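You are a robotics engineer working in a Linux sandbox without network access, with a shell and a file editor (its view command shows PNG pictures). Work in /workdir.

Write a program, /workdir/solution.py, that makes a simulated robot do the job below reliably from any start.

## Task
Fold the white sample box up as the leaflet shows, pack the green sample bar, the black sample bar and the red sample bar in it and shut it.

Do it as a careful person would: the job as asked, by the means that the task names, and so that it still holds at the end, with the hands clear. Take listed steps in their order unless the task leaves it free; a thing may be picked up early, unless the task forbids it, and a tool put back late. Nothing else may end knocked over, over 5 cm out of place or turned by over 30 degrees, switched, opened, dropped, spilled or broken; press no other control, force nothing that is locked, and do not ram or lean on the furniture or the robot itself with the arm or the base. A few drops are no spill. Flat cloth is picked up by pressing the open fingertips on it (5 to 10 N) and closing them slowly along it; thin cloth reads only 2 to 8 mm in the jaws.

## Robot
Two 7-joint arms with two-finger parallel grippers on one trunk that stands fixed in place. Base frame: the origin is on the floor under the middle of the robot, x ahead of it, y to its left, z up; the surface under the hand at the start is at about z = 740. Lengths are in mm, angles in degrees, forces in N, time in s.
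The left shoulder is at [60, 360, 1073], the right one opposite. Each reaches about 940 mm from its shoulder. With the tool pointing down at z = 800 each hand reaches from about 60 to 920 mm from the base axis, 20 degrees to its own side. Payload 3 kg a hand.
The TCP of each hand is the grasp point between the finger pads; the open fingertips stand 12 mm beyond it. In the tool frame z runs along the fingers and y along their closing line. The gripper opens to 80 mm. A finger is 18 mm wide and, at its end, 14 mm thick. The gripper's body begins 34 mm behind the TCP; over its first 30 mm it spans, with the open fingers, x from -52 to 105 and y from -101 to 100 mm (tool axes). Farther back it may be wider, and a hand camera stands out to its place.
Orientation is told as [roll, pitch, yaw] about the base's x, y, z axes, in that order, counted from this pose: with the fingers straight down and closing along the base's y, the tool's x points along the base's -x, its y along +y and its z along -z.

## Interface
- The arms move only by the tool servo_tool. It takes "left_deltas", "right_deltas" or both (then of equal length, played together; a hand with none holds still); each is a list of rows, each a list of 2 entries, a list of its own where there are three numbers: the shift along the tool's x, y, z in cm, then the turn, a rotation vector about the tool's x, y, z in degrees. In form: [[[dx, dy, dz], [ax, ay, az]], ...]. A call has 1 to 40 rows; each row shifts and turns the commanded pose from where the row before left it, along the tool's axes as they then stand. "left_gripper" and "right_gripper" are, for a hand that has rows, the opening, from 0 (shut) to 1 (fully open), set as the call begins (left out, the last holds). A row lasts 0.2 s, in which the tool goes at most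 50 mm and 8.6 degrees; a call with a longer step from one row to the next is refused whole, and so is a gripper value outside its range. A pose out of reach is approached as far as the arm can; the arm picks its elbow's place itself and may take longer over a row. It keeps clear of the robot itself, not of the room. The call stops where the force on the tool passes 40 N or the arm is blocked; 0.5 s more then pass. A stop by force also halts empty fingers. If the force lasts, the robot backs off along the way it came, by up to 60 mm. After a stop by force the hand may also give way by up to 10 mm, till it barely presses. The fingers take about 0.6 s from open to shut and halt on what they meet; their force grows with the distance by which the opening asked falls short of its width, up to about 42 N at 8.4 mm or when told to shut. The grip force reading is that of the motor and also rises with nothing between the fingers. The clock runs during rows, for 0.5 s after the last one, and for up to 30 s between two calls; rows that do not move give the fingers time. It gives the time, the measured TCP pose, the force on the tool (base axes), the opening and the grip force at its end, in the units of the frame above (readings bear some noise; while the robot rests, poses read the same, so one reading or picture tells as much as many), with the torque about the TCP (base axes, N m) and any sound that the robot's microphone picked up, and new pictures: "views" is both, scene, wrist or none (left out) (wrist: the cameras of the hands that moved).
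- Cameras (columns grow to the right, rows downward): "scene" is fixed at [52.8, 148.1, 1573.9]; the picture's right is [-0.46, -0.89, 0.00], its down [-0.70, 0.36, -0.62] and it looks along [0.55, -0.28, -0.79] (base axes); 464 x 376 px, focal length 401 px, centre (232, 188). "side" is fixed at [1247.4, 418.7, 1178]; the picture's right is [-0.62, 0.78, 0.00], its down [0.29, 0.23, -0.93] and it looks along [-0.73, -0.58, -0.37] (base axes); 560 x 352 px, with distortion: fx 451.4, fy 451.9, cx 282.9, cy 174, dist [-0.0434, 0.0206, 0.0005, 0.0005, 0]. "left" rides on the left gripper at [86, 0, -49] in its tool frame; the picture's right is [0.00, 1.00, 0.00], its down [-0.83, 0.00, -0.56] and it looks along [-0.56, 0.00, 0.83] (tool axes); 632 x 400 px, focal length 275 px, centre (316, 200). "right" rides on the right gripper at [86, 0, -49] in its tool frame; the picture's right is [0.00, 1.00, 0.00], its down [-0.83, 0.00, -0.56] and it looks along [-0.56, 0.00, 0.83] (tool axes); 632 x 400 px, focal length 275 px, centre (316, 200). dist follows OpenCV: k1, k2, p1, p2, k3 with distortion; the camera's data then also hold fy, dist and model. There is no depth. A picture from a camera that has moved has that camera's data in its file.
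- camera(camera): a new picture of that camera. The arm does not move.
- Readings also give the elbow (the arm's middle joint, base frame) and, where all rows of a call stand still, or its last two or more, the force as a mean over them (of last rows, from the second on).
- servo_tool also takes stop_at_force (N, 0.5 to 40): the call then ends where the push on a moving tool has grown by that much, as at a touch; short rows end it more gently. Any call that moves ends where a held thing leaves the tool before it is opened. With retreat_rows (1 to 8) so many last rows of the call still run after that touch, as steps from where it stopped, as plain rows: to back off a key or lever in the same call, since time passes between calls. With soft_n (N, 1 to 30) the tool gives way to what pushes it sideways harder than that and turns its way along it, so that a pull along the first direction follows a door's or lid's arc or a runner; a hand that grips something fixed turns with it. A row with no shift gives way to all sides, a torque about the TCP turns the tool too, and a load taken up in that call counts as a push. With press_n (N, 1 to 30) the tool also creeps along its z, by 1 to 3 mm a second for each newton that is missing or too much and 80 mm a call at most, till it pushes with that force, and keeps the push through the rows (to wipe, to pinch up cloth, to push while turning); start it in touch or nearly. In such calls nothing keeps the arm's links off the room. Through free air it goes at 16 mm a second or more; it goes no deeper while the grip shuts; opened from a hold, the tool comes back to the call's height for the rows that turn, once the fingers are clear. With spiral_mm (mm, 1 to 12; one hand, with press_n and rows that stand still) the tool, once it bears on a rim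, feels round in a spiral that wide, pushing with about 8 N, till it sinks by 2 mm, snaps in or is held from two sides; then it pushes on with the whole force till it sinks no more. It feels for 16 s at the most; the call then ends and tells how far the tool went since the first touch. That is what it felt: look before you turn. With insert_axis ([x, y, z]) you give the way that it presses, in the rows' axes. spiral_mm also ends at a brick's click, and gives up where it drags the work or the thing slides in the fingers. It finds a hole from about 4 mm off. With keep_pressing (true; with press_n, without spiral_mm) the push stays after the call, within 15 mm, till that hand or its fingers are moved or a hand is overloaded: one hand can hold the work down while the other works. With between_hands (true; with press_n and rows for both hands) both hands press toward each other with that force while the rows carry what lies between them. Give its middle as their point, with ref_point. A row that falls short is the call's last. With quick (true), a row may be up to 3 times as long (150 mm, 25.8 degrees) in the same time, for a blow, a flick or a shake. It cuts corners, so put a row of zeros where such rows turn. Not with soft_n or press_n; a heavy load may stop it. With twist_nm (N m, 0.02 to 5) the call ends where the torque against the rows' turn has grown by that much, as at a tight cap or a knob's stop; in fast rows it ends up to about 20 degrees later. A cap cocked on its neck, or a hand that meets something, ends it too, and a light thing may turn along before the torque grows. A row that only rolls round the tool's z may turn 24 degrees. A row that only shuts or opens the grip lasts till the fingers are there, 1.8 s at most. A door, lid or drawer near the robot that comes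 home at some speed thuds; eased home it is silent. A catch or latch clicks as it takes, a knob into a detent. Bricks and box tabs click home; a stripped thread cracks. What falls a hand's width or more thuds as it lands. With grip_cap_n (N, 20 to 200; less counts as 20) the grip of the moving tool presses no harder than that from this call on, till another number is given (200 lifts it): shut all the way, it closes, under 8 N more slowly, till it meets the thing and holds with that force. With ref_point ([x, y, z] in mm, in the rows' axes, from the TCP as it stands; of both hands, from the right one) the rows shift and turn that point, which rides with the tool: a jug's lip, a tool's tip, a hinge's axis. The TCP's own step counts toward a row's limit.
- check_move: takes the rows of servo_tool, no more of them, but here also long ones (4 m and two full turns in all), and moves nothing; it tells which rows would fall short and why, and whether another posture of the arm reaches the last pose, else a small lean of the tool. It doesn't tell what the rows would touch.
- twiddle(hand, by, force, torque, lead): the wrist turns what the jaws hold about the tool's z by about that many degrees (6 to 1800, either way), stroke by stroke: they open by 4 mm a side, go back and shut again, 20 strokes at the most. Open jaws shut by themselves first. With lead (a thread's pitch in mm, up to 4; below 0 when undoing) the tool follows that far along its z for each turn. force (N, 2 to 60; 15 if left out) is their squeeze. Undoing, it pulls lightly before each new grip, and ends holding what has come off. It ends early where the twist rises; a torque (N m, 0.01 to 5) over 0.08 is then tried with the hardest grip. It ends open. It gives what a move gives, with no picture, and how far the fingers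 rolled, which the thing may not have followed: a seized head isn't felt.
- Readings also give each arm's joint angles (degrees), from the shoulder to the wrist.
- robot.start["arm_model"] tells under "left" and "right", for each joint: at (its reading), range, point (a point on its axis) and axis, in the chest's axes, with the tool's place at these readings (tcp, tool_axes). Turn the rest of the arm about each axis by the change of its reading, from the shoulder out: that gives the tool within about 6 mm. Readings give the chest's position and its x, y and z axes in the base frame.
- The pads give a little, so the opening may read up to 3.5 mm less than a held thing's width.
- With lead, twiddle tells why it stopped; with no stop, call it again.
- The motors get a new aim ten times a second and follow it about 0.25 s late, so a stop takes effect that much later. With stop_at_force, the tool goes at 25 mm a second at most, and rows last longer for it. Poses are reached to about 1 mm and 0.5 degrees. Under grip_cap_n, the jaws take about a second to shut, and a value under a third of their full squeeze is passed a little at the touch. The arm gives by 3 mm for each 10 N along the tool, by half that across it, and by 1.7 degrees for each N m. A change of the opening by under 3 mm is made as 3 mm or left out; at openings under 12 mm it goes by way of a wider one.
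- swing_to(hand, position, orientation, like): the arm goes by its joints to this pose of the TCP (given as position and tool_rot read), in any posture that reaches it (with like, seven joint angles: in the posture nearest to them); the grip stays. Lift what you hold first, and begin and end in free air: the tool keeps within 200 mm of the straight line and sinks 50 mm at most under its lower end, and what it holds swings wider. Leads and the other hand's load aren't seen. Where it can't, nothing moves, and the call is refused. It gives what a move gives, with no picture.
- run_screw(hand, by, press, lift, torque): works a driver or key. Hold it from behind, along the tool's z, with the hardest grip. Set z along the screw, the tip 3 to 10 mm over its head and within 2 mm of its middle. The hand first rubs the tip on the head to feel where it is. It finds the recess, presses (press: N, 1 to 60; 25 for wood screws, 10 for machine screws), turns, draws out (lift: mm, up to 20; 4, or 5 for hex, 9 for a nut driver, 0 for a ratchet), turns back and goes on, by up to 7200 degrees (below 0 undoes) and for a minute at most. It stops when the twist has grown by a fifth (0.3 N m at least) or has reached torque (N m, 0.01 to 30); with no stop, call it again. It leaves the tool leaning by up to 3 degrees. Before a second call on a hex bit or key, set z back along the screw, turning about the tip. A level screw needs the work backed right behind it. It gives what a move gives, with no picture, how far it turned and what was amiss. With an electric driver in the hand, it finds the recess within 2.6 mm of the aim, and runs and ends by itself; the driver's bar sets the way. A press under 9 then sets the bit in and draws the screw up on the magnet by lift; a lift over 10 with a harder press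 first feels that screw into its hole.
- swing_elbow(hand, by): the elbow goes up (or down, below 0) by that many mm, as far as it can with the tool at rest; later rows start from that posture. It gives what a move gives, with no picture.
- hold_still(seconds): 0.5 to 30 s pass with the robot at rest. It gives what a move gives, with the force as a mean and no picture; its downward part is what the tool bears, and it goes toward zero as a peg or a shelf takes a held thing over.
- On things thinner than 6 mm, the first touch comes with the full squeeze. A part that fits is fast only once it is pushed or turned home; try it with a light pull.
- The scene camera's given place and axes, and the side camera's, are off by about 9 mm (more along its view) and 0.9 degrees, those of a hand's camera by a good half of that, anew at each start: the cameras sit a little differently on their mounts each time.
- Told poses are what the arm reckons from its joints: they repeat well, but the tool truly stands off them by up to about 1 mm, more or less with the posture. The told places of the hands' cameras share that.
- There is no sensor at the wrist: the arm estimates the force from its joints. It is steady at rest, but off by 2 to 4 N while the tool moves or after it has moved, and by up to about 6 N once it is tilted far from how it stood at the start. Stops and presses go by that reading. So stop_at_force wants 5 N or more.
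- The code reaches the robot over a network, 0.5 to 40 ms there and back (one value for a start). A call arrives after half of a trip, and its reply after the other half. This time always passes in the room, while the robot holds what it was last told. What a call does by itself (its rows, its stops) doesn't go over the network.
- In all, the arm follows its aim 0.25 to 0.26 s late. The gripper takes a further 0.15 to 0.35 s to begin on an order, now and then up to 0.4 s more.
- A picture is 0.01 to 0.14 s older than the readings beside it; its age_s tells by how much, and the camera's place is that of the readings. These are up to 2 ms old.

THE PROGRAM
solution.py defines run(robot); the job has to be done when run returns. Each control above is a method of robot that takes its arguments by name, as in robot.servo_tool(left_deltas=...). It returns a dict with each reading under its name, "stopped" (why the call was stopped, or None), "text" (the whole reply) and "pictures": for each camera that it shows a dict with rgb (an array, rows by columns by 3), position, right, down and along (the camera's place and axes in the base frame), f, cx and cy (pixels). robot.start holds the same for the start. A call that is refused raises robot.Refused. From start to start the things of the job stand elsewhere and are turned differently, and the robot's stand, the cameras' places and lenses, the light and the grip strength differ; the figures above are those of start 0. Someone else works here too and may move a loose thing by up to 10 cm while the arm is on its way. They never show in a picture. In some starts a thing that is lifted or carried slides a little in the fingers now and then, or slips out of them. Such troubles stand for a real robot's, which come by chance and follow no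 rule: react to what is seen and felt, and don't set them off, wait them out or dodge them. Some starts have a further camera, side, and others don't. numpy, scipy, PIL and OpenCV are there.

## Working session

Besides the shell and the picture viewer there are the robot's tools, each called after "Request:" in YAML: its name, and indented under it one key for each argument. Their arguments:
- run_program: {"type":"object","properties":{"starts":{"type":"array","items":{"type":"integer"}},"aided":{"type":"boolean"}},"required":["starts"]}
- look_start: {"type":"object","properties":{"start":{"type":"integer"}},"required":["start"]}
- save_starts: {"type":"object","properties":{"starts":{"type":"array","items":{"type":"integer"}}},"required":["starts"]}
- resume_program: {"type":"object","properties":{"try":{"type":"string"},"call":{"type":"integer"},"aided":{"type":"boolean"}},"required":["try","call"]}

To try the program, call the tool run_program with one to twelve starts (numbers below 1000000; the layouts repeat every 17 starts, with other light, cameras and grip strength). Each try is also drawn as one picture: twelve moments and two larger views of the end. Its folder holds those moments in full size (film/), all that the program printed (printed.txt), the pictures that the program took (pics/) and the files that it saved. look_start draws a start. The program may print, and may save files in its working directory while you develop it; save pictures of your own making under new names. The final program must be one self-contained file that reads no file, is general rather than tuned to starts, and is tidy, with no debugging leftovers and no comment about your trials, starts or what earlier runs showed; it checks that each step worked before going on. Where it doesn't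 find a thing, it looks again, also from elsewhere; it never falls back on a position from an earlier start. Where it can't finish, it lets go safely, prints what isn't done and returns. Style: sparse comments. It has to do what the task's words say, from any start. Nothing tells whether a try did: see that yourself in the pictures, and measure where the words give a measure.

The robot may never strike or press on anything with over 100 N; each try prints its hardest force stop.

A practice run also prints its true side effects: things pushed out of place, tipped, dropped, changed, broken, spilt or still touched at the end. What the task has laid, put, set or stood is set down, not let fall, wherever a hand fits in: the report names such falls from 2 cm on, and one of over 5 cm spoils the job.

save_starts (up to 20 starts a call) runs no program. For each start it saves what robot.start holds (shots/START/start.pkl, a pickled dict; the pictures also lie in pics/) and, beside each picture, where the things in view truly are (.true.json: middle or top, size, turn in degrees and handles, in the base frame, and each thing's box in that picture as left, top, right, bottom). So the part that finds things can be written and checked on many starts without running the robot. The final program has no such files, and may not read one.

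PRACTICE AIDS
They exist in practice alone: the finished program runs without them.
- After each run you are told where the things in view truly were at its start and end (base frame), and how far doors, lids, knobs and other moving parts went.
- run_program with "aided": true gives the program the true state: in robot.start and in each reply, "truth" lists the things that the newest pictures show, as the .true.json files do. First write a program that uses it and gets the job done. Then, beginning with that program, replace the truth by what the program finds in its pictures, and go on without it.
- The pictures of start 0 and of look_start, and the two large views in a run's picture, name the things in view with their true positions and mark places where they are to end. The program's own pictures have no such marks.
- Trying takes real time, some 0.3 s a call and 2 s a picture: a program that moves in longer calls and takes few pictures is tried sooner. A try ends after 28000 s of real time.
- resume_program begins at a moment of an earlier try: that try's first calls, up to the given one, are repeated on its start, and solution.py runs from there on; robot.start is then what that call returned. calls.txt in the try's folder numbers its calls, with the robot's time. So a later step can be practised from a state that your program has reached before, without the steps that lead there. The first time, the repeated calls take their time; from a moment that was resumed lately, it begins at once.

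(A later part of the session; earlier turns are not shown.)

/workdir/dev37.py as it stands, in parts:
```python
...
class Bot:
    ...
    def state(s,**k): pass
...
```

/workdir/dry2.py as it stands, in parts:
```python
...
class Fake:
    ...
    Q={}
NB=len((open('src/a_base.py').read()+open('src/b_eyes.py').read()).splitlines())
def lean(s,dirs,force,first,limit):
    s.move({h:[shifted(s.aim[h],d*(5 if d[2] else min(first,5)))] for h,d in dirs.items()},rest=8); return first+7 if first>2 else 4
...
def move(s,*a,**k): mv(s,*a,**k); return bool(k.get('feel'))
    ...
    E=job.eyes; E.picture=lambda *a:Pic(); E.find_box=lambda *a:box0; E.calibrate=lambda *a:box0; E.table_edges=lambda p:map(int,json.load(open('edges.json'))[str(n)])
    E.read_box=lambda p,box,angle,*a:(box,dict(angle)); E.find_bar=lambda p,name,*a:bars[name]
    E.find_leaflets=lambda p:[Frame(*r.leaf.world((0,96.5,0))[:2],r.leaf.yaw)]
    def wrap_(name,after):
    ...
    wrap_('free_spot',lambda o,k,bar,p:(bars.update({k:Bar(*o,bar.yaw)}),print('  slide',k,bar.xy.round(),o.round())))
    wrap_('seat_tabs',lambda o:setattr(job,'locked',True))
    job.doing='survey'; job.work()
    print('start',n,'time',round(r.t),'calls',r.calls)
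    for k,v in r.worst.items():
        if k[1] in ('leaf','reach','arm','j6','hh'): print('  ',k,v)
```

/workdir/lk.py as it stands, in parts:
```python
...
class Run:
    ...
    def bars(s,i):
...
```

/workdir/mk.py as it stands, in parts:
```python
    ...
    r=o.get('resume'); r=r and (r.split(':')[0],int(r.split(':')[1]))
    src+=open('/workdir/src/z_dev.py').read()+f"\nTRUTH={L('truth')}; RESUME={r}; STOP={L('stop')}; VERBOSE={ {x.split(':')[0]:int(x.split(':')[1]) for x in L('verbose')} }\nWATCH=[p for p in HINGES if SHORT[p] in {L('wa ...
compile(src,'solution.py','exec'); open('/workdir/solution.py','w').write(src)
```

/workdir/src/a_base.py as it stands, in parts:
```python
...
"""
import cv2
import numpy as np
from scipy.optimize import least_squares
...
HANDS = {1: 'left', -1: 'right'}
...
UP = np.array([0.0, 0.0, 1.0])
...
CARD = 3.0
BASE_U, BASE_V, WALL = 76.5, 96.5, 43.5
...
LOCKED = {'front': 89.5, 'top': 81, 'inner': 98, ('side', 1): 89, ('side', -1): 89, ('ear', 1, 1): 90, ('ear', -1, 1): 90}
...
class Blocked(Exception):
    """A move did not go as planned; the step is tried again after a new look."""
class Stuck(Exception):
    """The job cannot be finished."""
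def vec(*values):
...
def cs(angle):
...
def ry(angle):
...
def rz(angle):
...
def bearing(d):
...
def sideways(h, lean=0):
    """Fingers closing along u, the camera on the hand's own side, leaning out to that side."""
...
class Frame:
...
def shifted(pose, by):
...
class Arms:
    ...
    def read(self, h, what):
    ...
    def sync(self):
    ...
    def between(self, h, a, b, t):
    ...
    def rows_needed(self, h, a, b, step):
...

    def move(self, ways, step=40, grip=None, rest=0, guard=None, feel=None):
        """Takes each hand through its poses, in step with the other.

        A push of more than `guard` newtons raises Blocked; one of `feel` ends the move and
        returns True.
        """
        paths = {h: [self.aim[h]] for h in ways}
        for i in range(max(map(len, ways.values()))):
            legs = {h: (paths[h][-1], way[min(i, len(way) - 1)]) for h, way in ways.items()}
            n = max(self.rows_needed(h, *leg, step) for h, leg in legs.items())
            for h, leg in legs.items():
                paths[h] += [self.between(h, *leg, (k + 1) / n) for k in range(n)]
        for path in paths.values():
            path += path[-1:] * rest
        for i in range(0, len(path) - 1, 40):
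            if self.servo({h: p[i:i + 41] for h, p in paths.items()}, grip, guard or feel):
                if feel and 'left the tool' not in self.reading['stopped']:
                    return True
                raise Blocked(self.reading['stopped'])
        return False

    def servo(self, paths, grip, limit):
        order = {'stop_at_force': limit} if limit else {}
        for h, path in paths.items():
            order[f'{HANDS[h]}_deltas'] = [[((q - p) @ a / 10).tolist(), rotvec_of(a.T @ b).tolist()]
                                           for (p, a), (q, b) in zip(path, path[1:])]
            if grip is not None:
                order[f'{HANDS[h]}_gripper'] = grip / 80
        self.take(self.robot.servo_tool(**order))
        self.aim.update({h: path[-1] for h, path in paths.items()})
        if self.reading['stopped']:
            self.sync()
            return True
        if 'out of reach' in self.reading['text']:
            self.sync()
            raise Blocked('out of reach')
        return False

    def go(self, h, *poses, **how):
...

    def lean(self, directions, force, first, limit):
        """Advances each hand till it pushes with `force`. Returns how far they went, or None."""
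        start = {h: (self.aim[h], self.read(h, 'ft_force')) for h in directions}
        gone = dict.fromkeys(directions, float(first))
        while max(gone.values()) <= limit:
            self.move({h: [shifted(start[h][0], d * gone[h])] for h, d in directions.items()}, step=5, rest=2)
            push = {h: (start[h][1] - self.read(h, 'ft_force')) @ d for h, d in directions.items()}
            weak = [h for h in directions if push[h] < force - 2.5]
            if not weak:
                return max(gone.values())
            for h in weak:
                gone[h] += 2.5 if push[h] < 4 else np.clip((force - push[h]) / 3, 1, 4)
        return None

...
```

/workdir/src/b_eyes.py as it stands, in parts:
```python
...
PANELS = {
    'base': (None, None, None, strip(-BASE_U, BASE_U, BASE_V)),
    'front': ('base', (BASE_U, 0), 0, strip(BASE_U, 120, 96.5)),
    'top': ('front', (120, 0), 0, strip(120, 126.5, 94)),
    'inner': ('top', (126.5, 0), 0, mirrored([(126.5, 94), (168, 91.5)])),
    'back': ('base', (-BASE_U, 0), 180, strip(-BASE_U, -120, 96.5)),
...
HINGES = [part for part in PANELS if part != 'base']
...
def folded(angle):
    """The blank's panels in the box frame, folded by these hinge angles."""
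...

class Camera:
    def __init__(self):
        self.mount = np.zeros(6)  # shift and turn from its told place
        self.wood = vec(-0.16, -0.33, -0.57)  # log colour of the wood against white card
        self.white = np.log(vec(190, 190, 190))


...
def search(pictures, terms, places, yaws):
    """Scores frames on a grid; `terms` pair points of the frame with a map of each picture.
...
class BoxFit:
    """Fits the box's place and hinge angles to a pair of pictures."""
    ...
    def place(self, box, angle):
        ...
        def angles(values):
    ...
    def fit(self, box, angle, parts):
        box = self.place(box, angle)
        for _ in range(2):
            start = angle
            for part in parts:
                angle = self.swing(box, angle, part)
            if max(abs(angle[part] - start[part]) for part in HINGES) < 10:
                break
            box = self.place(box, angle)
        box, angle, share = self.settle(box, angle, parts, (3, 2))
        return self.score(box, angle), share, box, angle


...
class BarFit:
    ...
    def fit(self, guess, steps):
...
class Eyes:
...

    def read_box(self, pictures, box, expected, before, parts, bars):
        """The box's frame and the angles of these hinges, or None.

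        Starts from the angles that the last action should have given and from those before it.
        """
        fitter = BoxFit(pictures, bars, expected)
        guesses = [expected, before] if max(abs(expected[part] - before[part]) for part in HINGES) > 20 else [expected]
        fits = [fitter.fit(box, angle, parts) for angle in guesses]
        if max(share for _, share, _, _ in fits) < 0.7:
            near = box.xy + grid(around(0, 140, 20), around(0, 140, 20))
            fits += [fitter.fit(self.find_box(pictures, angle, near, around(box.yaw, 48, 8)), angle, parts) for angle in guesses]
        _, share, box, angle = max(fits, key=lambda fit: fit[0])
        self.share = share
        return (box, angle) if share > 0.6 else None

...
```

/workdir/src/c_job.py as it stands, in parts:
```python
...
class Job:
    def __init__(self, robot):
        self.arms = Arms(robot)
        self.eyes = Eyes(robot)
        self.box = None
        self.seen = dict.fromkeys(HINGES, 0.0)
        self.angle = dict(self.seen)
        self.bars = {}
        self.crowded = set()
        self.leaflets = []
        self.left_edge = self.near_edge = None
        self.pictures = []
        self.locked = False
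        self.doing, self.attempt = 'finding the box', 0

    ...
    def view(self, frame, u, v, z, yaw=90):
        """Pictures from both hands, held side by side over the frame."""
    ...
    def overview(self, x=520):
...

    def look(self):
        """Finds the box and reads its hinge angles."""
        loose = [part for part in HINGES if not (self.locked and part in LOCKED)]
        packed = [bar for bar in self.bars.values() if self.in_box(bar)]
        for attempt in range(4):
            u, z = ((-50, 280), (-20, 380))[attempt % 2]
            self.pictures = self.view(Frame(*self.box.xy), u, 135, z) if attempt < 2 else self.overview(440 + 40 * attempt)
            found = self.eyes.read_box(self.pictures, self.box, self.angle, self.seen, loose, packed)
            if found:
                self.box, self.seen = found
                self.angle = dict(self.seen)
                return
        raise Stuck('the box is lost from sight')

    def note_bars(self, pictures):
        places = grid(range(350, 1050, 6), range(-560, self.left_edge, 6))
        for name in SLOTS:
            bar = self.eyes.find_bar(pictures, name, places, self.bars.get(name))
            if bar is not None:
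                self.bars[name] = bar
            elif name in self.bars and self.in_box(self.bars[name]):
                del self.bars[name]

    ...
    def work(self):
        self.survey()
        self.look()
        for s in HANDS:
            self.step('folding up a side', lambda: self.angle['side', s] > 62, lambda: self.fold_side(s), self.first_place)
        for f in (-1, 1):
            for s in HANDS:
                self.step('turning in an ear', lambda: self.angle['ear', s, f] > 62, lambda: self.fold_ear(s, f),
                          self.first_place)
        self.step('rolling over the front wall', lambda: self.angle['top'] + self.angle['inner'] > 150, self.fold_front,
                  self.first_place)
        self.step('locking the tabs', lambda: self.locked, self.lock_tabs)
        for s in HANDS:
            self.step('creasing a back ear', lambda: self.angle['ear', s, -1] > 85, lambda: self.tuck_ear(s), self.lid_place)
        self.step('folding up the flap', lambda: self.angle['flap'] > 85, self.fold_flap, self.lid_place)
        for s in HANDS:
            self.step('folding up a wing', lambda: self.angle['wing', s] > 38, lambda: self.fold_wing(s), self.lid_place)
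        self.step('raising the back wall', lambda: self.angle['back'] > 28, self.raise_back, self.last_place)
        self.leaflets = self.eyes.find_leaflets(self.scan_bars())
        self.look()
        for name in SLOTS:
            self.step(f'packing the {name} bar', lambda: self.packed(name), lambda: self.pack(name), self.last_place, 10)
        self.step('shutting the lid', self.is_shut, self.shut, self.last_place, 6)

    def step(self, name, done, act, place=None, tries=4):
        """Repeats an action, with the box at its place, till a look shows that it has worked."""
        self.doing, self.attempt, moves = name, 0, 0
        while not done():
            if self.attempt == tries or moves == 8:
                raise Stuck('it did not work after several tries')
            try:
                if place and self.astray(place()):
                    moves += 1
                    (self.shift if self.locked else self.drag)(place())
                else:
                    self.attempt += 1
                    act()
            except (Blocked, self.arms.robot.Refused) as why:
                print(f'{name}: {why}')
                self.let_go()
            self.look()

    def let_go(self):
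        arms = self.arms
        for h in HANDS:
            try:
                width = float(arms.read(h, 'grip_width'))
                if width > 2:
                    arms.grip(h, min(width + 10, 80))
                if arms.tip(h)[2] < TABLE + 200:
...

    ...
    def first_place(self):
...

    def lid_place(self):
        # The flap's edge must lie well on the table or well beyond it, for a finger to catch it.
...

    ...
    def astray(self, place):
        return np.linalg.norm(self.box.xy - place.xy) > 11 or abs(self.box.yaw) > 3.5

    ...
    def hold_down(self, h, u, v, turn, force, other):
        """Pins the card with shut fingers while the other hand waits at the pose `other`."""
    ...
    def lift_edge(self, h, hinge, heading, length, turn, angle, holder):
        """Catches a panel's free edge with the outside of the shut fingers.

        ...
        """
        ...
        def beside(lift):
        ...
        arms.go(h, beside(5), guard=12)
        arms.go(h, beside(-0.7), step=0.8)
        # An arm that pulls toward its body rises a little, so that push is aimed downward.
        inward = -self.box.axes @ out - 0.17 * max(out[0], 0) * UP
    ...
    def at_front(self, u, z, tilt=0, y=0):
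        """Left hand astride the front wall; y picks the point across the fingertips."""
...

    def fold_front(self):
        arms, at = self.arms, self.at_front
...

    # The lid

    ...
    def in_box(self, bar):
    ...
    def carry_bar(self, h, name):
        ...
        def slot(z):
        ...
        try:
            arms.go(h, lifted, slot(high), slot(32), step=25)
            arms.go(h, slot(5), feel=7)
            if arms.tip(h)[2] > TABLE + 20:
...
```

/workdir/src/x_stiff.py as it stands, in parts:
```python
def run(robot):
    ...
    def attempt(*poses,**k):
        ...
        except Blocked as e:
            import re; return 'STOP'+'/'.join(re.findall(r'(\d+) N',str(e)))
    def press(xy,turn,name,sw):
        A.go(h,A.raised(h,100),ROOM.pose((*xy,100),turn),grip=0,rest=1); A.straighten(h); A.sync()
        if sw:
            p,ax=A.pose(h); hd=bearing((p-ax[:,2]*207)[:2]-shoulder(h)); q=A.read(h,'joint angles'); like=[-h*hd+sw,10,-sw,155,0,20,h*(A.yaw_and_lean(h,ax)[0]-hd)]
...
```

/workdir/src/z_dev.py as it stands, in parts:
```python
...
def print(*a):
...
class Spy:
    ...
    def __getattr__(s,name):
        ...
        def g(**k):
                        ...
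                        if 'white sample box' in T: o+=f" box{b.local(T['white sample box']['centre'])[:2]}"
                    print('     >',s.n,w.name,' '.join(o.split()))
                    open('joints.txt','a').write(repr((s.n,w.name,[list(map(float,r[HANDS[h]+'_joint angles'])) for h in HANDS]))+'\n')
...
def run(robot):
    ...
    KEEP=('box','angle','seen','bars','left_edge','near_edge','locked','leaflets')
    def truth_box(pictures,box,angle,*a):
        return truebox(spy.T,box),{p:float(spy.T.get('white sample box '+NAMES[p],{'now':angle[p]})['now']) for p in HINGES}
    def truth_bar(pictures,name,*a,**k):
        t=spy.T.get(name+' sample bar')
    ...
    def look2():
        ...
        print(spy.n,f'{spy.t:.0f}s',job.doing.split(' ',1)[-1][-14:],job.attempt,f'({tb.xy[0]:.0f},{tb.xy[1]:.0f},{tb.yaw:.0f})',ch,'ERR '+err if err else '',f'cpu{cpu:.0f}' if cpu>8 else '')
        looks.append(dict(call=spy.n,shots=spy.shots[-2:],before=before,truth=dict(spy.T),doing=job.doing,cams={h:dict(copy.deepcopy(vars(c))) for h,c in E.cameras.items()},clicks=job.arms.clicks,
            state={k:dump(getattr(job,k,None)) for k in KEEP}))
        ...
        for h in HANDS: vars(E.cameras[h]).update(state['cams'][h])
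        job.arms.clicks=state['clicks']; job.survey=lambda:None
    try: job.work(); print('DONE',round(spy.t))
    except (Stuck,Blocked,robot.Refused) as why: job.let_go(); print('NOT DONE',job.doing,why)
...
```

```bash
cd /workdir
python - <<'E'
s=open('src/a_base.py').read()
s=s.replace('import cv2\n','import re\n\nimport cv2\n',1)
a=s.index('    def move(self'); b=s.index('    def servo(self')
s=s[:a]+'''    def move(self, ways, step=40, grip=None, rest=0, guard=None, feel=None, carry=False):
        """Takes each hand through its poses, in step with the other.

        A push of more than `guard` newtons raises Blocked; one of `feel` ends the move and
        returns True. Card that slips out of loose fingers matters only with `carry`.
        """
        aims = dict(self.aim)
        paths = {h: [aims[h]] for h in ways}
        for i in range(max(map(len, ways.values()))):
            legs = {h: (paths[h][-1], way[min(i, len(way) - 1)]) for h, way in ways.items()}
            n = max(self.rows_needed(h, *leg, step) for h, leg in legs.items())
            for h, leg in legs.items():
                paths[h] += [self.between(h, *leg, (k + 1) / n) for k in range(n)]
        for path in paths.values():
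            path += path[-1:] * rest
        for i in range(0, len(path) - 1, 40):
            stop = self.servo({h: p[i:i + 41] for h, p in paths.items()}, grip, guard or feel)
            slipped = re.search(r'row (\\d+).*left the tool', stop)
            if slipped and not carry:
                rest_of = {h: paths[h][i + int(slipped[1]):] if h in paths else [aims[h]] for h in HANDS}
                return self.move(rest_of, step, guard=guard, feel=feel)
            if stop and feel and not slipped:
                return True
            if stop:
                raise Blocked(stop)
        return False

'''+s[b:]
s=s.replace('''        if self.reading['stopped']:
            self.sync()
            return True
        if 'out of reach' in self.reading['text']:
            self.sync()
            raise Blocked('out of reach')
        return False
''','''        if self.reading['stopped']:
            self.sync()
        elif 'out of reach' in self.reading['text']:
            self.sync()
            raise Blocked('out of reach')
        return self.reading['stopped'] or ''
''')
s=s.replace('''    def lean(self, directions, force, first, limit):
        """Advances each hand till it pushes with `force`. Returns how far they went, or None."""''','''    def lean(self, directions, force, first, limit, enough=lambda: False):
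        """Slowly advances each hand till it pushes with `force`. Returns how far they went, or None."""''')
s=s.replace("step=5, rest=2)\n            push","step=1.7, rest=2)\n            push")
s=s.replace("            if not weak:\n","            if not weak or enough():\n")
open('src/a_base.py','w').write(s)

s=open('src/b_eyes.py').read()
a=s.index('    def read_box(self'); b=s.index('        if max(share for')
s=s[:a]+'''    def read_box(self, pictures, box, likely, parts, bars):
        """The box's frame and the angles of these hinges, or None; `likely` lists sets of angles, the expected first."""
        fitter = BoxFit(pictures, bars, likely[0])
        guesses = [angle for k, angle in enumerate(likely) if all(differ(angle, other) > 20 for other in likely[:k])]
        fits = [fitter.fit(box, angle, parts) for angle in guesses]
'''+s[b:]
s=s.replace("            if max(abs(angle[part] - start[part]) for part in HINGES) < 10:","            if differ(angle, start) < 10:")
s=s.replace('''class Camera:''','''def differ(angle, other):
    return max(abs(angle[part] - other[part]) for part in HINGES)


class Camera:''')
open('src/b_eyes.py','w').write(s)

s=open('src/c_job.py').read()
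a=s.index('    def look(self):'); b=s.index('    def note_bars')
s=s[:a]+'''    def look(self):
        """Finds the box and reads its hinge angles. A lowered lid or a surprise gets a second view."""
        loose = [part for part in HINGES if not (self.locked and part in LOCKED)]
        packed = [bar for bar in self.bars.values() if self.in_box(bar)]
        likely = [self.angle, self.seen] + [{**self.seen, **change} for change in self.mishaps]
        self.pictures, self.mishaps = [], []
        for attempt in range(4):
            u, z = ((-50, 280), (50, 380))[attempt % 2]
            new = self.view(Frame(*self.box.xy), u, 135, z) if attempt < 2 else self.overview(440 + 40 * attempt)
            self.pictures = self.pictures[-2:] + new
            if attempt == 0 and self.angle['lid'] > 50:
                continue
            found = self.eyes.read_box(self.pictures, self.box, likely, loose, packed)
            if found and (attempt or differ(found[1], self.angle) < 20):
                self.box, self.seen = found
                self.angle = dict(self.seen)
                return
        raise Stuck('the box is lost from sight')

'''+s[b:]
s=s.replace("        self.angle = dict(self.seen)\n        self.bars = {}","        self.angle = dict(self.seen)\n        self.mishaps = []\n        self.bars = {}")
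a=s.index("        self.step('rolling over the front wall'"); b=s.index("        for s in HANDS:\n            self.step('creasing")
s=s[:a]+'''        self.step('rolling over the front wall', self.is_locked, self.fold_front, self.front_place)
        self.locked = True
        self.angle.update(LOCKED)
'''+s[b:]
s=s.replace("def step(self, name, done, act, place=None, tries=4):","def step(self, name, done, act, place, tries=6):")
s=s.replace("if place and self.astray(place()):","if self.astray(place()):")
s=s.replace("self.is_shut, self.shut, self.last_place, 6)","self.is_shut, self.shut, self.last_place)")
s=s.replace('''    def lid_place(self):''','''    def front_place(self):
        return self.first_place() if self.angle['front'] < 12 else self.box

    def lid_place(self):''')
s=s.replace("return np.linalg.norm(self.box.xy - place.xy) > 11 or abs(self.box.yaw) > 3.5","return np.linalg.norm(self.box.xy - place.xy) > 11 or abs(self.box.yaw - place.yaw) > 3.5")
s=s.replace("if width > 2:","if width > 1:")
s=s.replace('''        arms.go(h, beside(-0.7), step=0.8)
''','''        free = arms.read(h, 'ft_force')[2]
        arms.go(h, beside(-0.7), step=0.8, rest=1)
        # A finger that slides on the table under load judders, so it is eased off again.
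        arms.go(h, beside(np.clip((arms.read(h, 'ft_force')[2] - free) / 3, 0, 3) - 0.7))
''')
a=s.index('    def fold_front(self):'); b=s.index('    # The lid')
s=s[:a]+'''    def is_rolled(self):
        return self.angle['front'] > 78 and self.angle['top'] + self.angle['inner'] > 150

    def is_locked(self):
        return self.is_rolled() and self.arms.clicks >= (2 if self.attempt < 3 else 1)

    def fold_front(self):
        arms, at = self.arms, self.at_front
        self.mishaps = [{'front': 45, 'top': 50, 'inner': inner} for inner in (20, 60)] + [{'front': 30}]
        if self.is_rolled():
            arms.go(1, at(73.5, 100), at(73.5, 58), grip=40, step=30)
            arms.go(1, at(73.5, 12), guard=15)
        else:
            holder = rz(-42) @ ry(-12) @ sideways(-1, 17)
            edge = folded(self.angle)[list(PANELS).index('inner'), :, 1].mean(0)[::2] - (BASE_U, CARD / 2)
            (self.lift_front if bearing(edge) < 65 else self.right_front)(edge, (-42, -13, holder, 22))
            arms.go(1, at(79, 35, 35, 22), grip=44, rest=3, guard=25)
            arms.go(-1, self.box.pose((-50, -20, 25), holder), self.box.pose((-100, -120, 110), holder))
            for z, tilt, width in ((35, 25, 40), (33, 15, 36), (31, 5, 33), (27, 0, 28), (18, 0, 26), (8, 0, 26)):
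                arms.go(1, at(78.5, z, tilt, width / 2), grip=width, rest=3, guard=25)
            for tilt, width, grip in ((0, 22, 16), (6, 19, 10), (6, 15, 6), (0, 11, 4)):
                arms.go(1, at(78.5, 8, tilt, width / 2), grip=grip, rest=6, guard=25)
        self.angle.update(LOCKED)
        self.seat_tabs()

    def lift_front(self, edge, holder):
        """Raises the wall by its free edge; the leading finger carries that over till the trailing one meets the wall."""
        arms, at = self.arms, self.at_front
        start = bearing(edge) if bearing(edge) > 6 else 0
        self.lift_edge(1, (BASE_U, 15), 0, np.linalg.norm(edge), sideways(1), start, holder)
        lift = [(cs(a), 82 - max(0, a - 25) * 0.2) for a in np.arange(start + 2, 72, 2.5)]
        arms.go(1, *[at(BASE_U + r * c, CARD / 2 + r * s - 2 * c, 0, -14) for (c, s), r in lift])
        arms.go(1, at(86, 70, 5, -33), grip=38, rest=3)
        arms.go(1, *[at(*key, -33) for key in ((65, 70, 15), (50, 66, 22), (38, 59, 25), (31, 54, 25))], guard=25)

    def right_front(self, edge, holder):
        """Stands a half rolled wall up from outside, with all of it between the open fingers."""
        def pose(a, gap=0, width=80):
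            (c, s), off = cs(a), 3 + gap
            return self.at_front(BASE_U + 36 * c + off * s, max(CARD / 2 + 36 * s - off * c, 21),
                                 np.interp(a, (60, 90), (35, 43)), width / 2)

        arms, start = self.arms, min(self.angle['front'], 80)
        entry = pose(start, 9)
        self.hold_down(-1, *holder, shifted(entry, 90 * UP))
        arms.go(1, shifted(entry, 55 * UP + self.box.axes @ vec(25, 0, 0)), grip=80, rest=3)
        arms.go(1, entry, guard=12)
        arms.go(1, *[pose(a) for a in np.linspace(start, 90, 12)], guard=25)
        for width in (68, 56, 44):
            arms.go(1, pose(90, 0, width), grip=width, rest=3, guard=25)

    def seat_tabs(self):
        """Rocks the squeezed double wall till the tabs enter their slots, then presses till they click."""
        arms, at = self.arms, self.at_front
        arms.go(1, at(73.5, 12), grip=30, rest=2)
        if not 7 < arms.grip(1, 0, 6) < 15:
            raise Blocked('the double wall is not between the fingers')
        arms.go(1, at(73.5, 6), at(73.5, 5, -8 - 3 * min(self.attempt - 1, 2)), at(73.5, 5), step=2, rest=2)
        arms.go(1, at(73.5, 10), grip=34, rest=3)
        arms.go(1, at(73.5, 60), at(62, 90), step=25)
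        arms.grip(1, 0, 3)
        for v in (0, 40, -65):
            if arms.clicks < 2:
                above = shifted(at(62, 52), self.box.axes @ vec(0, v, 0))
                arms.go(1, shifted(above, 10 * UP), above, guard=15)
                arms.lean({1: -UP}, 31, 8, 26, lambda: arms.clicks >= 2)
                arms.go(1, shifted(above, 10 * UP))

'''+s[b:]
s=s.replace("arms.go(h, lifted, slot(high), slot(32), step=25)\n            arms.go(h, slot(5), feel=7)","arms.go(h, lifted, slot(high), slot(32), step=25, carry=True)\n            arms.go(h, slot(5), feel=7, carry=True)")
open('src/c_job.py','w').write(s)

s=open('src/z_dev.py').read()
s=s.replace("print('     >',s.n,w.name,' '.join(o.split()))","print('     >',s.n,w.name,' '.join(o.split()),*[l for l in r['text'].splitlines() if 'heard' in l])")
s=s.replace("def truth_box(pictures,box,angle,*a):\n        return","def truth_box(pictures,box,angle,*a):\n        angle=angle[0] if isinstance(angle,list) else angle\n        return")
s=s.replace("shots=spy.shots[-2:]","shots=spy.shots[-len(job.pictures):]")
s=s.replace("job.arms.clicks=state['clicks']; job.survey=lambda:None","job.arms.clicks=state['clicks']; job.survey=lambda:None\n        if 'front' in state['doing'] and not job.locked: job.mishaps=[{'front': 45, 'top': 50, 'inner': i} for i in (20, 60)]")
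open('src/z_dev.py','w').write(s)
s=open('dry2.py').read()
s=s.replace("E.read_box=lambda p,box,angle,*a:(box,dict(angle))","E.read_box=lambda p,box,angle,*a:(box,dict(angle[0]))")
s=s.replace("def lean(s,dirs,force,first,limit):","def lean(s,dirs,force,first,limit,enough=None):\n    if enough: s.clicks=2").replace("    wrap_('seat_tabs',lambda o:setattr(job,'locked',True))\n","    if len(sys.argv)>3: ff=job.fold_front; job.fold_front=lambda:(job.angle.update(zip(('front','top','inner'),map(int,sys.argv[3].split(',')))),ff())\n")
s=s.replace("if k[1] in ('leaf','reach','arm','j6','hh'): print","if k[1] in ('leaf','reach','arm','hh') or 'front' in k[0]: print")
open('dry2.py','w').write(s)
E
grep -n "fe+\|inner" src/b_eyes.py | head -3; (python dry2.py 3 4 45,50,20 > v/d1.txt 2>&1 & python dry2.py 16 4 41,51,60 > v/d2.txt 2>&1; wait); cut -c1-160 v/d1.txt v/d2.txt
```

```text
16:    'inner': ('top', (126.5, 0), 0, mirrored([(126.5, 94), (168, 91.5)])),
30:SWING = {'side': 115, 'ear': 125, 'front': 100, 'top': 110, 'inner': 115, 'back': 95, 'lid': 100, 'flap': 125, 'wing': 100}
166:        inner, outer = (cv2.remap(self.colour, (points + d).astype(np.float32), None, cv2.INTER_LINEAR,
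  slide green [790. -53.] [760. -63.]
start 3 time 637 calls 251
   ('ng up a side', 'arm') (168, (('l7', 'fore'), 'slide_box', 189))
   ('e front wall', 'j6') (-18, (-1, 'fold_front', 376))
   ('e front wall', 'card') (-1, ('body-iw', 'fold_front', 379))
   ('ng up a wing', 'arm') (184, (('l7', 'fore'), 'fold_over', 281))
  slide green [813. 100.] [773. 100.]
  slide red [ 770. -251.] [ 770. -221.]
start 16 time 654 calls 258
   ('ng up a side', 'arm') (179, (('l7', 'fore'), 'drag', 210))
   ('e front wall', 'card') (-1, ('body-iw', 'fold_front', 381))
   ('he back wall', 'reach') (-3, ((1, [-44.0, -43.0, 64.0, 173.0, 90.0, 75.0, -143.0]), 'pinch_front', 221))
```

```bash
cd /workdir && wc -l src/*.py && cat mk.py
```

```text
  238 src/a_base.py
  520 src/b_eyes.py
  673 src/c_job.py
  326 src/old_b_eyes.py
   29 src/x_stiff.py
  125 src/z_dev.py
   11 src/z_survey.py
 1922 total
"python mk.py [truth=box,bar] [resume=RUN:CALL] [stop=a,b] [verbose=a:1,b:2] [watch=bw,lid] | final"
import sys
o=dict(a.split('=') for a in sys.argv[1:] if '=' in a); L=lambda k:[x for x in o.get(k,'').split(',') if x]
src=''.join(open(f'/workdir/src/{f}.py').read() for f in ('a_base','b_eyes','c_job'))
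if 'final' not in sys.argv:
    r=o.get('resume'); r=r and (r.split(':')[0],int(r.split(':')[1]))
    src+=open('/workdir/src/z_dev.py').read()+f"\nTRUTH={L('truth')}; RESUME={r}; STOP={L('stop')}; VERBOSE={ {x.split(':')[0]:int(x.split(':')[1]) for x in L('verbose')} }\nWATCH=[p for p in HINGES if SHORT[p] in {L('watch')}]\n"
compile(src,'solution.py','exec'); open('/workdir/solution.py','w').write(src)
```

```bash
cd /workdir && cat src/a_base.py
```

```text
"""Folds the white sample box, packs the three sample bars in it and shuts it.

Hands are +1 (left) and -1 (right). The box frame stands on the table under the middle of the
base, with u toward the front wall, v to the left and z up. Lengths are in mm, angles in degrees.
"""
import re

import cv2
import numpy as np
from scipy.optimize import least_squares
from scipy.spatial.transform import Rotation

HANDS = {1: 'left', -1: 'right'}
TABLE = 740.0
REACH = 780
DOWN = np.diag([-1.0, 1.0, -1.0])
UP = np.array([0.0, 0.0, 1.0])
TIP = (0, 0, 12)
HAND = np.array([(x, y, z) for x in (-22, 22) for y in np.linspace(-102, 102, 7) for z in (-34, -110)]
                + [(x, y, z) for x in (-52, 70, 112) for y in (-20, 20) for z in (-45, -88)])  # body and camera

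CARD = 3.0
BASE_U, BASE_V, WALL = 76.5, 96.5, 43.5
LID, LID_V, WING, FLAP = 142.5, 92.0, 35.5, 36.0
BAR = np.array([85.0, 40.0, 18.0])
LOCKED = {'front': 89.5, 'top': 81, 'inner': 98, ('side', 1): 89, ('side', -1): 89, ('ear', 1, 1): 90, ('ear', -1, 1): 90}
SLOTS = {'green': 41, 'black': -41, 'red': 0}


class Blocked(Exception):
    """A move did not go as planned; the step is tried again after a new look."""


class Stuck(Exception):
    """The job cannot be finished."""


def vec(*values):
    return np.array(values, float)


def cs(angle):
    return np.cos(np.radians(angle)), np.sin(np.radians(angle))


def rx(angle):
    c, s = cs(angle)
    return np.array([[1, 0, 0], [0, c, -s], [0, s, c]])


def ry(angle):
    c, s = cs(angle)
    return np.array([[c, 0, s], [0, 1, 0], [-s, 0, c]])


def rz(angle):
    c, s = cs(angle)
    return np.array([[c, -s, 0], [s, c, 0], [0, 0, 1]])


def about(rotvec):
    return Rotation.from_rotvec(rotvec, degrees=True).as_matrix()


def rotvec_of(matrix):
    return Rotation.from_matrix(matrix).as_rotvec(degrees=True)


def bearing(d):
    return np.degrees(np.arctan2(d[1], d[0]))


def wrap(angle, period=360):
    return (angle + period / 2) % period - period / 2


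def sideways(h, lean=0):
    """Fingers closing along u, the camera on the hand's own side, leaning out to that side."""
    return rx(-h * lean) @ rz(-90 * h)


def shoulder(h):
    return vec(60, 360 * h)


class Frame:
    def __init__(self, x=0.0, y=0.0, yaw=0.0, z=0.0):
        self.xy, self.yaw, self.z = vec(x, y), yaw, z
        self.origin, self.axes = vec(x, y, TABLE + z), rz(yaw)

    def world(self, points):
        return self.origin + np.asarray(points, float) @ self.axes.T

    def local(self, points):
        return (np.asarray(points, float) - self.origin) @ self.axes

    def pose(self, point, turn=np.eye(3), at=TIP):
        """The TCP pose that puts the tool's point `at` on `point`, turned from straight down."""
        axes = self.axes @ turn @ DOWN
        return self.world(point) - axes @ vec(*at), axes

    def toward(self, other, t):
        return Frame(*(self.xy + (other.xy - self.xy) * t), self.yaw + wrap(other.yaw - self.yaw) * t)


ROOM = Frame()


def shifted(pose, by):
    return pose[0] + by, pose[1]


class Arms:
    """Turns poses into servo rows and keeps track of where each hand has been sent."""

    def __init__(self, robot):
        self.robot = robot
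        self.reading = robot.start
        self.clicks = 0
        self.sync()

    def take(self, reply):
        self.reading = reply
        self.clicks += sum(line.count('click') for line in reply['text'].splitlines() if 'heard' in line)

    def read(self, h, what):
        return np.array(self.reading[f'{HANDS[h]}_{what}'], float)

    def pose(self, h):
        turn = Rotation.from_euler('xyz', self.read(h, 'tool_rot'), degrees=True)
        return self.read(h, 'position'), turn.as_matrix() @ DOWN

    def tip(self, h):
        position, axes = self.pose(h)
        return position + axes @ TIP

    def sync(self):
        self.aim = {h: self.pose(h) for h in HANDS}

    @staticmethod
    def yaw_and_lean(h, axes):
        """Splits an orientation into a yaw within the wrist's range and the lean left over."""
        _, _, z, w = Rotation.from_matrix(axes @ DOWN).as_quat()
        yaw = wrap(2 * bearing((w, z)) + 65 * h) - 65 * h
        return yaw, rotvec_of(axes @ DOWN @ rz(-yaw))

    def between(self, h, a, b, t):
        (yaw_a, lean_a), (yaw_b, lean_b) = self.yaw_and_lean(h, a[1]), self.yaw_and_lean(h, b[1])
        turn = about(lean_a + (lean_b - lean_a) * t) @ rz(yaw_a + (yaw_b - yaw_a) * t)
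        return a[0] + (b[0] - a[0]) * t, turn @ DOWN

    def rows_needed(self, h, a, b, step):
        (yaw_a, lean_a), (yaw_b, lean_b) = self.yaw_and_lean(h, a[1]), self.yaw_and_lean(h, b[1])
        turn = abs(yaw_b - yaw_a) + np.linalg.norm(lean_b - lean_a)
        return int(np.ceil(max(np.linalg.norm(b[0] - a[0]) / step, turn / 8, 0.5)))

    def move(self, ways, step=40, grip=None, rest=0, guard=None, feel=None, carry=False):
        """Takes each hand through its poses, in step with the other.

        A push of more than `guard` newtons raises Blocked; one of `feel` ends the move and
        returns True. Card that slips out of loose fingers matters only with `carry`.
        """
        aims = dict(self.aim)
        paths = {h: [aims[h]] for h in ways}
        for i in range(max(map(len, ways.values()))):
            legs = {h: (paths[h][-1], way[min(i, len(way) - 1)]) for h, way in ways.items()}
            n = max(self.rows_needed(h, *leg, step) for h, leg in legs.items())
            for h, leg in legs.items():
                paths[h] += [self.between(h, *leg, (k + 1) / n) for k in range(n)]
        for path in paths.values():
            path += path[-1:] * rest
        for i in range(0, len(path) - 1, 40):
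            stop = self.servo({h: p[i:i + 41] for h, p in paths.items()}, grip, guard or feel)
            slipped = re.search(r'row (\d+).*left the tool', stop)
            if slipped and not carry:
                rest_of = {h: paths[h][i + int(slipped[1]):] if h in paths else [aims[h]] for h in HANDS}
                return self.move(rest_of, step, guard=guard, feel=feel)
            if stop and feel and not slipped:
                return True
            if stop:
                raise Blocked(stop)
        return False

    def servo(self, paths, grip, limit):
        order = {'stop_at_force': limit} if limit else {}
        for h, path in paths.items():
            order[f'{HANDS[h]}_deltas'] = [[((q - p) @ a / 10).tolist(), rotvec_of(a.T @ b).tolist()]
                                           for (p, a), (q, b) in zip(path, path[1:])]
            if grip is not None:
                order[f'{HANDS[h]}_gripper'] = grip / 80
        self.take(self.robot.servo_tool(**order))
        self.aim.update({h: path[-1] for h, path in paths.items()})
        if self.reading['stopped']:
            self.sync()
        elif 'out of reach' in self.reading['text']:
            self.sync()
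            raise Blocked('out of reach')
        return self.reading['stopped'] or ''

    def go(self, h, *poses, **how):
        return self.move({h: poses}, **how)

    def grip(self, h, width, rest=4):
        self.go(h, self.aim[h], grip=width, rest=rest)
        return float(self.read(h, 'grip_width'))

    def wait(self, seconds):
        self.take(self.robot.hold_still(seconds=seconds))

    def lean(self, directions, force, first, limit, enough=lambda: False):
        """Slowly advances each hand till it pushes with `force`. Returns how far they went, or None."""
        start = {h: (self.aim[h], self.read(h, 'ft_force')) for h in directions}
        gone = dict.fromkeys(directions, float(first))
        while max(gone.values()) <= limit:
            self.move({h: [shifted(start[h][0], d * gone[h])] for h, d in directions.items()}, step=1.7, rest=2)
            push = {h: (start[h][1] - self.read(h, 'ft_force')) @ d for h, d in directions.items()}
            weak = [h for h in directions if push[h] < force - 2.5]
            if not weak or enough():
                return max(gone.values())
            for h in weak:
                gone[h] += 2.5 if push[h] < 4 else np.clip((force - push[h]) / 3, 1, 4)
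        return None

    def raised(self, h, height):
        position, axes = self.aim[h]
        return shifted((position, axes), UP * max(0, TABLE + height - (position + axes @ TIP)[2]))

    def straighten(self, h):
        """Brings an arm whose elbow has wandered back to the posture with the elbow up."""
        position, axes = self.pose(h)
        heading = bearing((position - axes[:, 2] * 207)[:2] - shoulder(h))
        like = [-h * heading, 25, 0, 115, 0, 45, h * (self.yaw_and_lean(h, axes)[0] - heading)]
        if np.abs(self.read(h, 'joint angles') - like)[[0, 2, 4]].max() > 15:
            try:
                self.take(self.robot.swing_to(hand=HANDS[h], position=position.tolist(), like=list(map(float, like)),
                                              orientation=self.read(h, 'tool_rot').tolist()))
            except self.robot.Refused:
                self.take(self.robot.swing_elbow(hand=HANDS[h], by=250))
```

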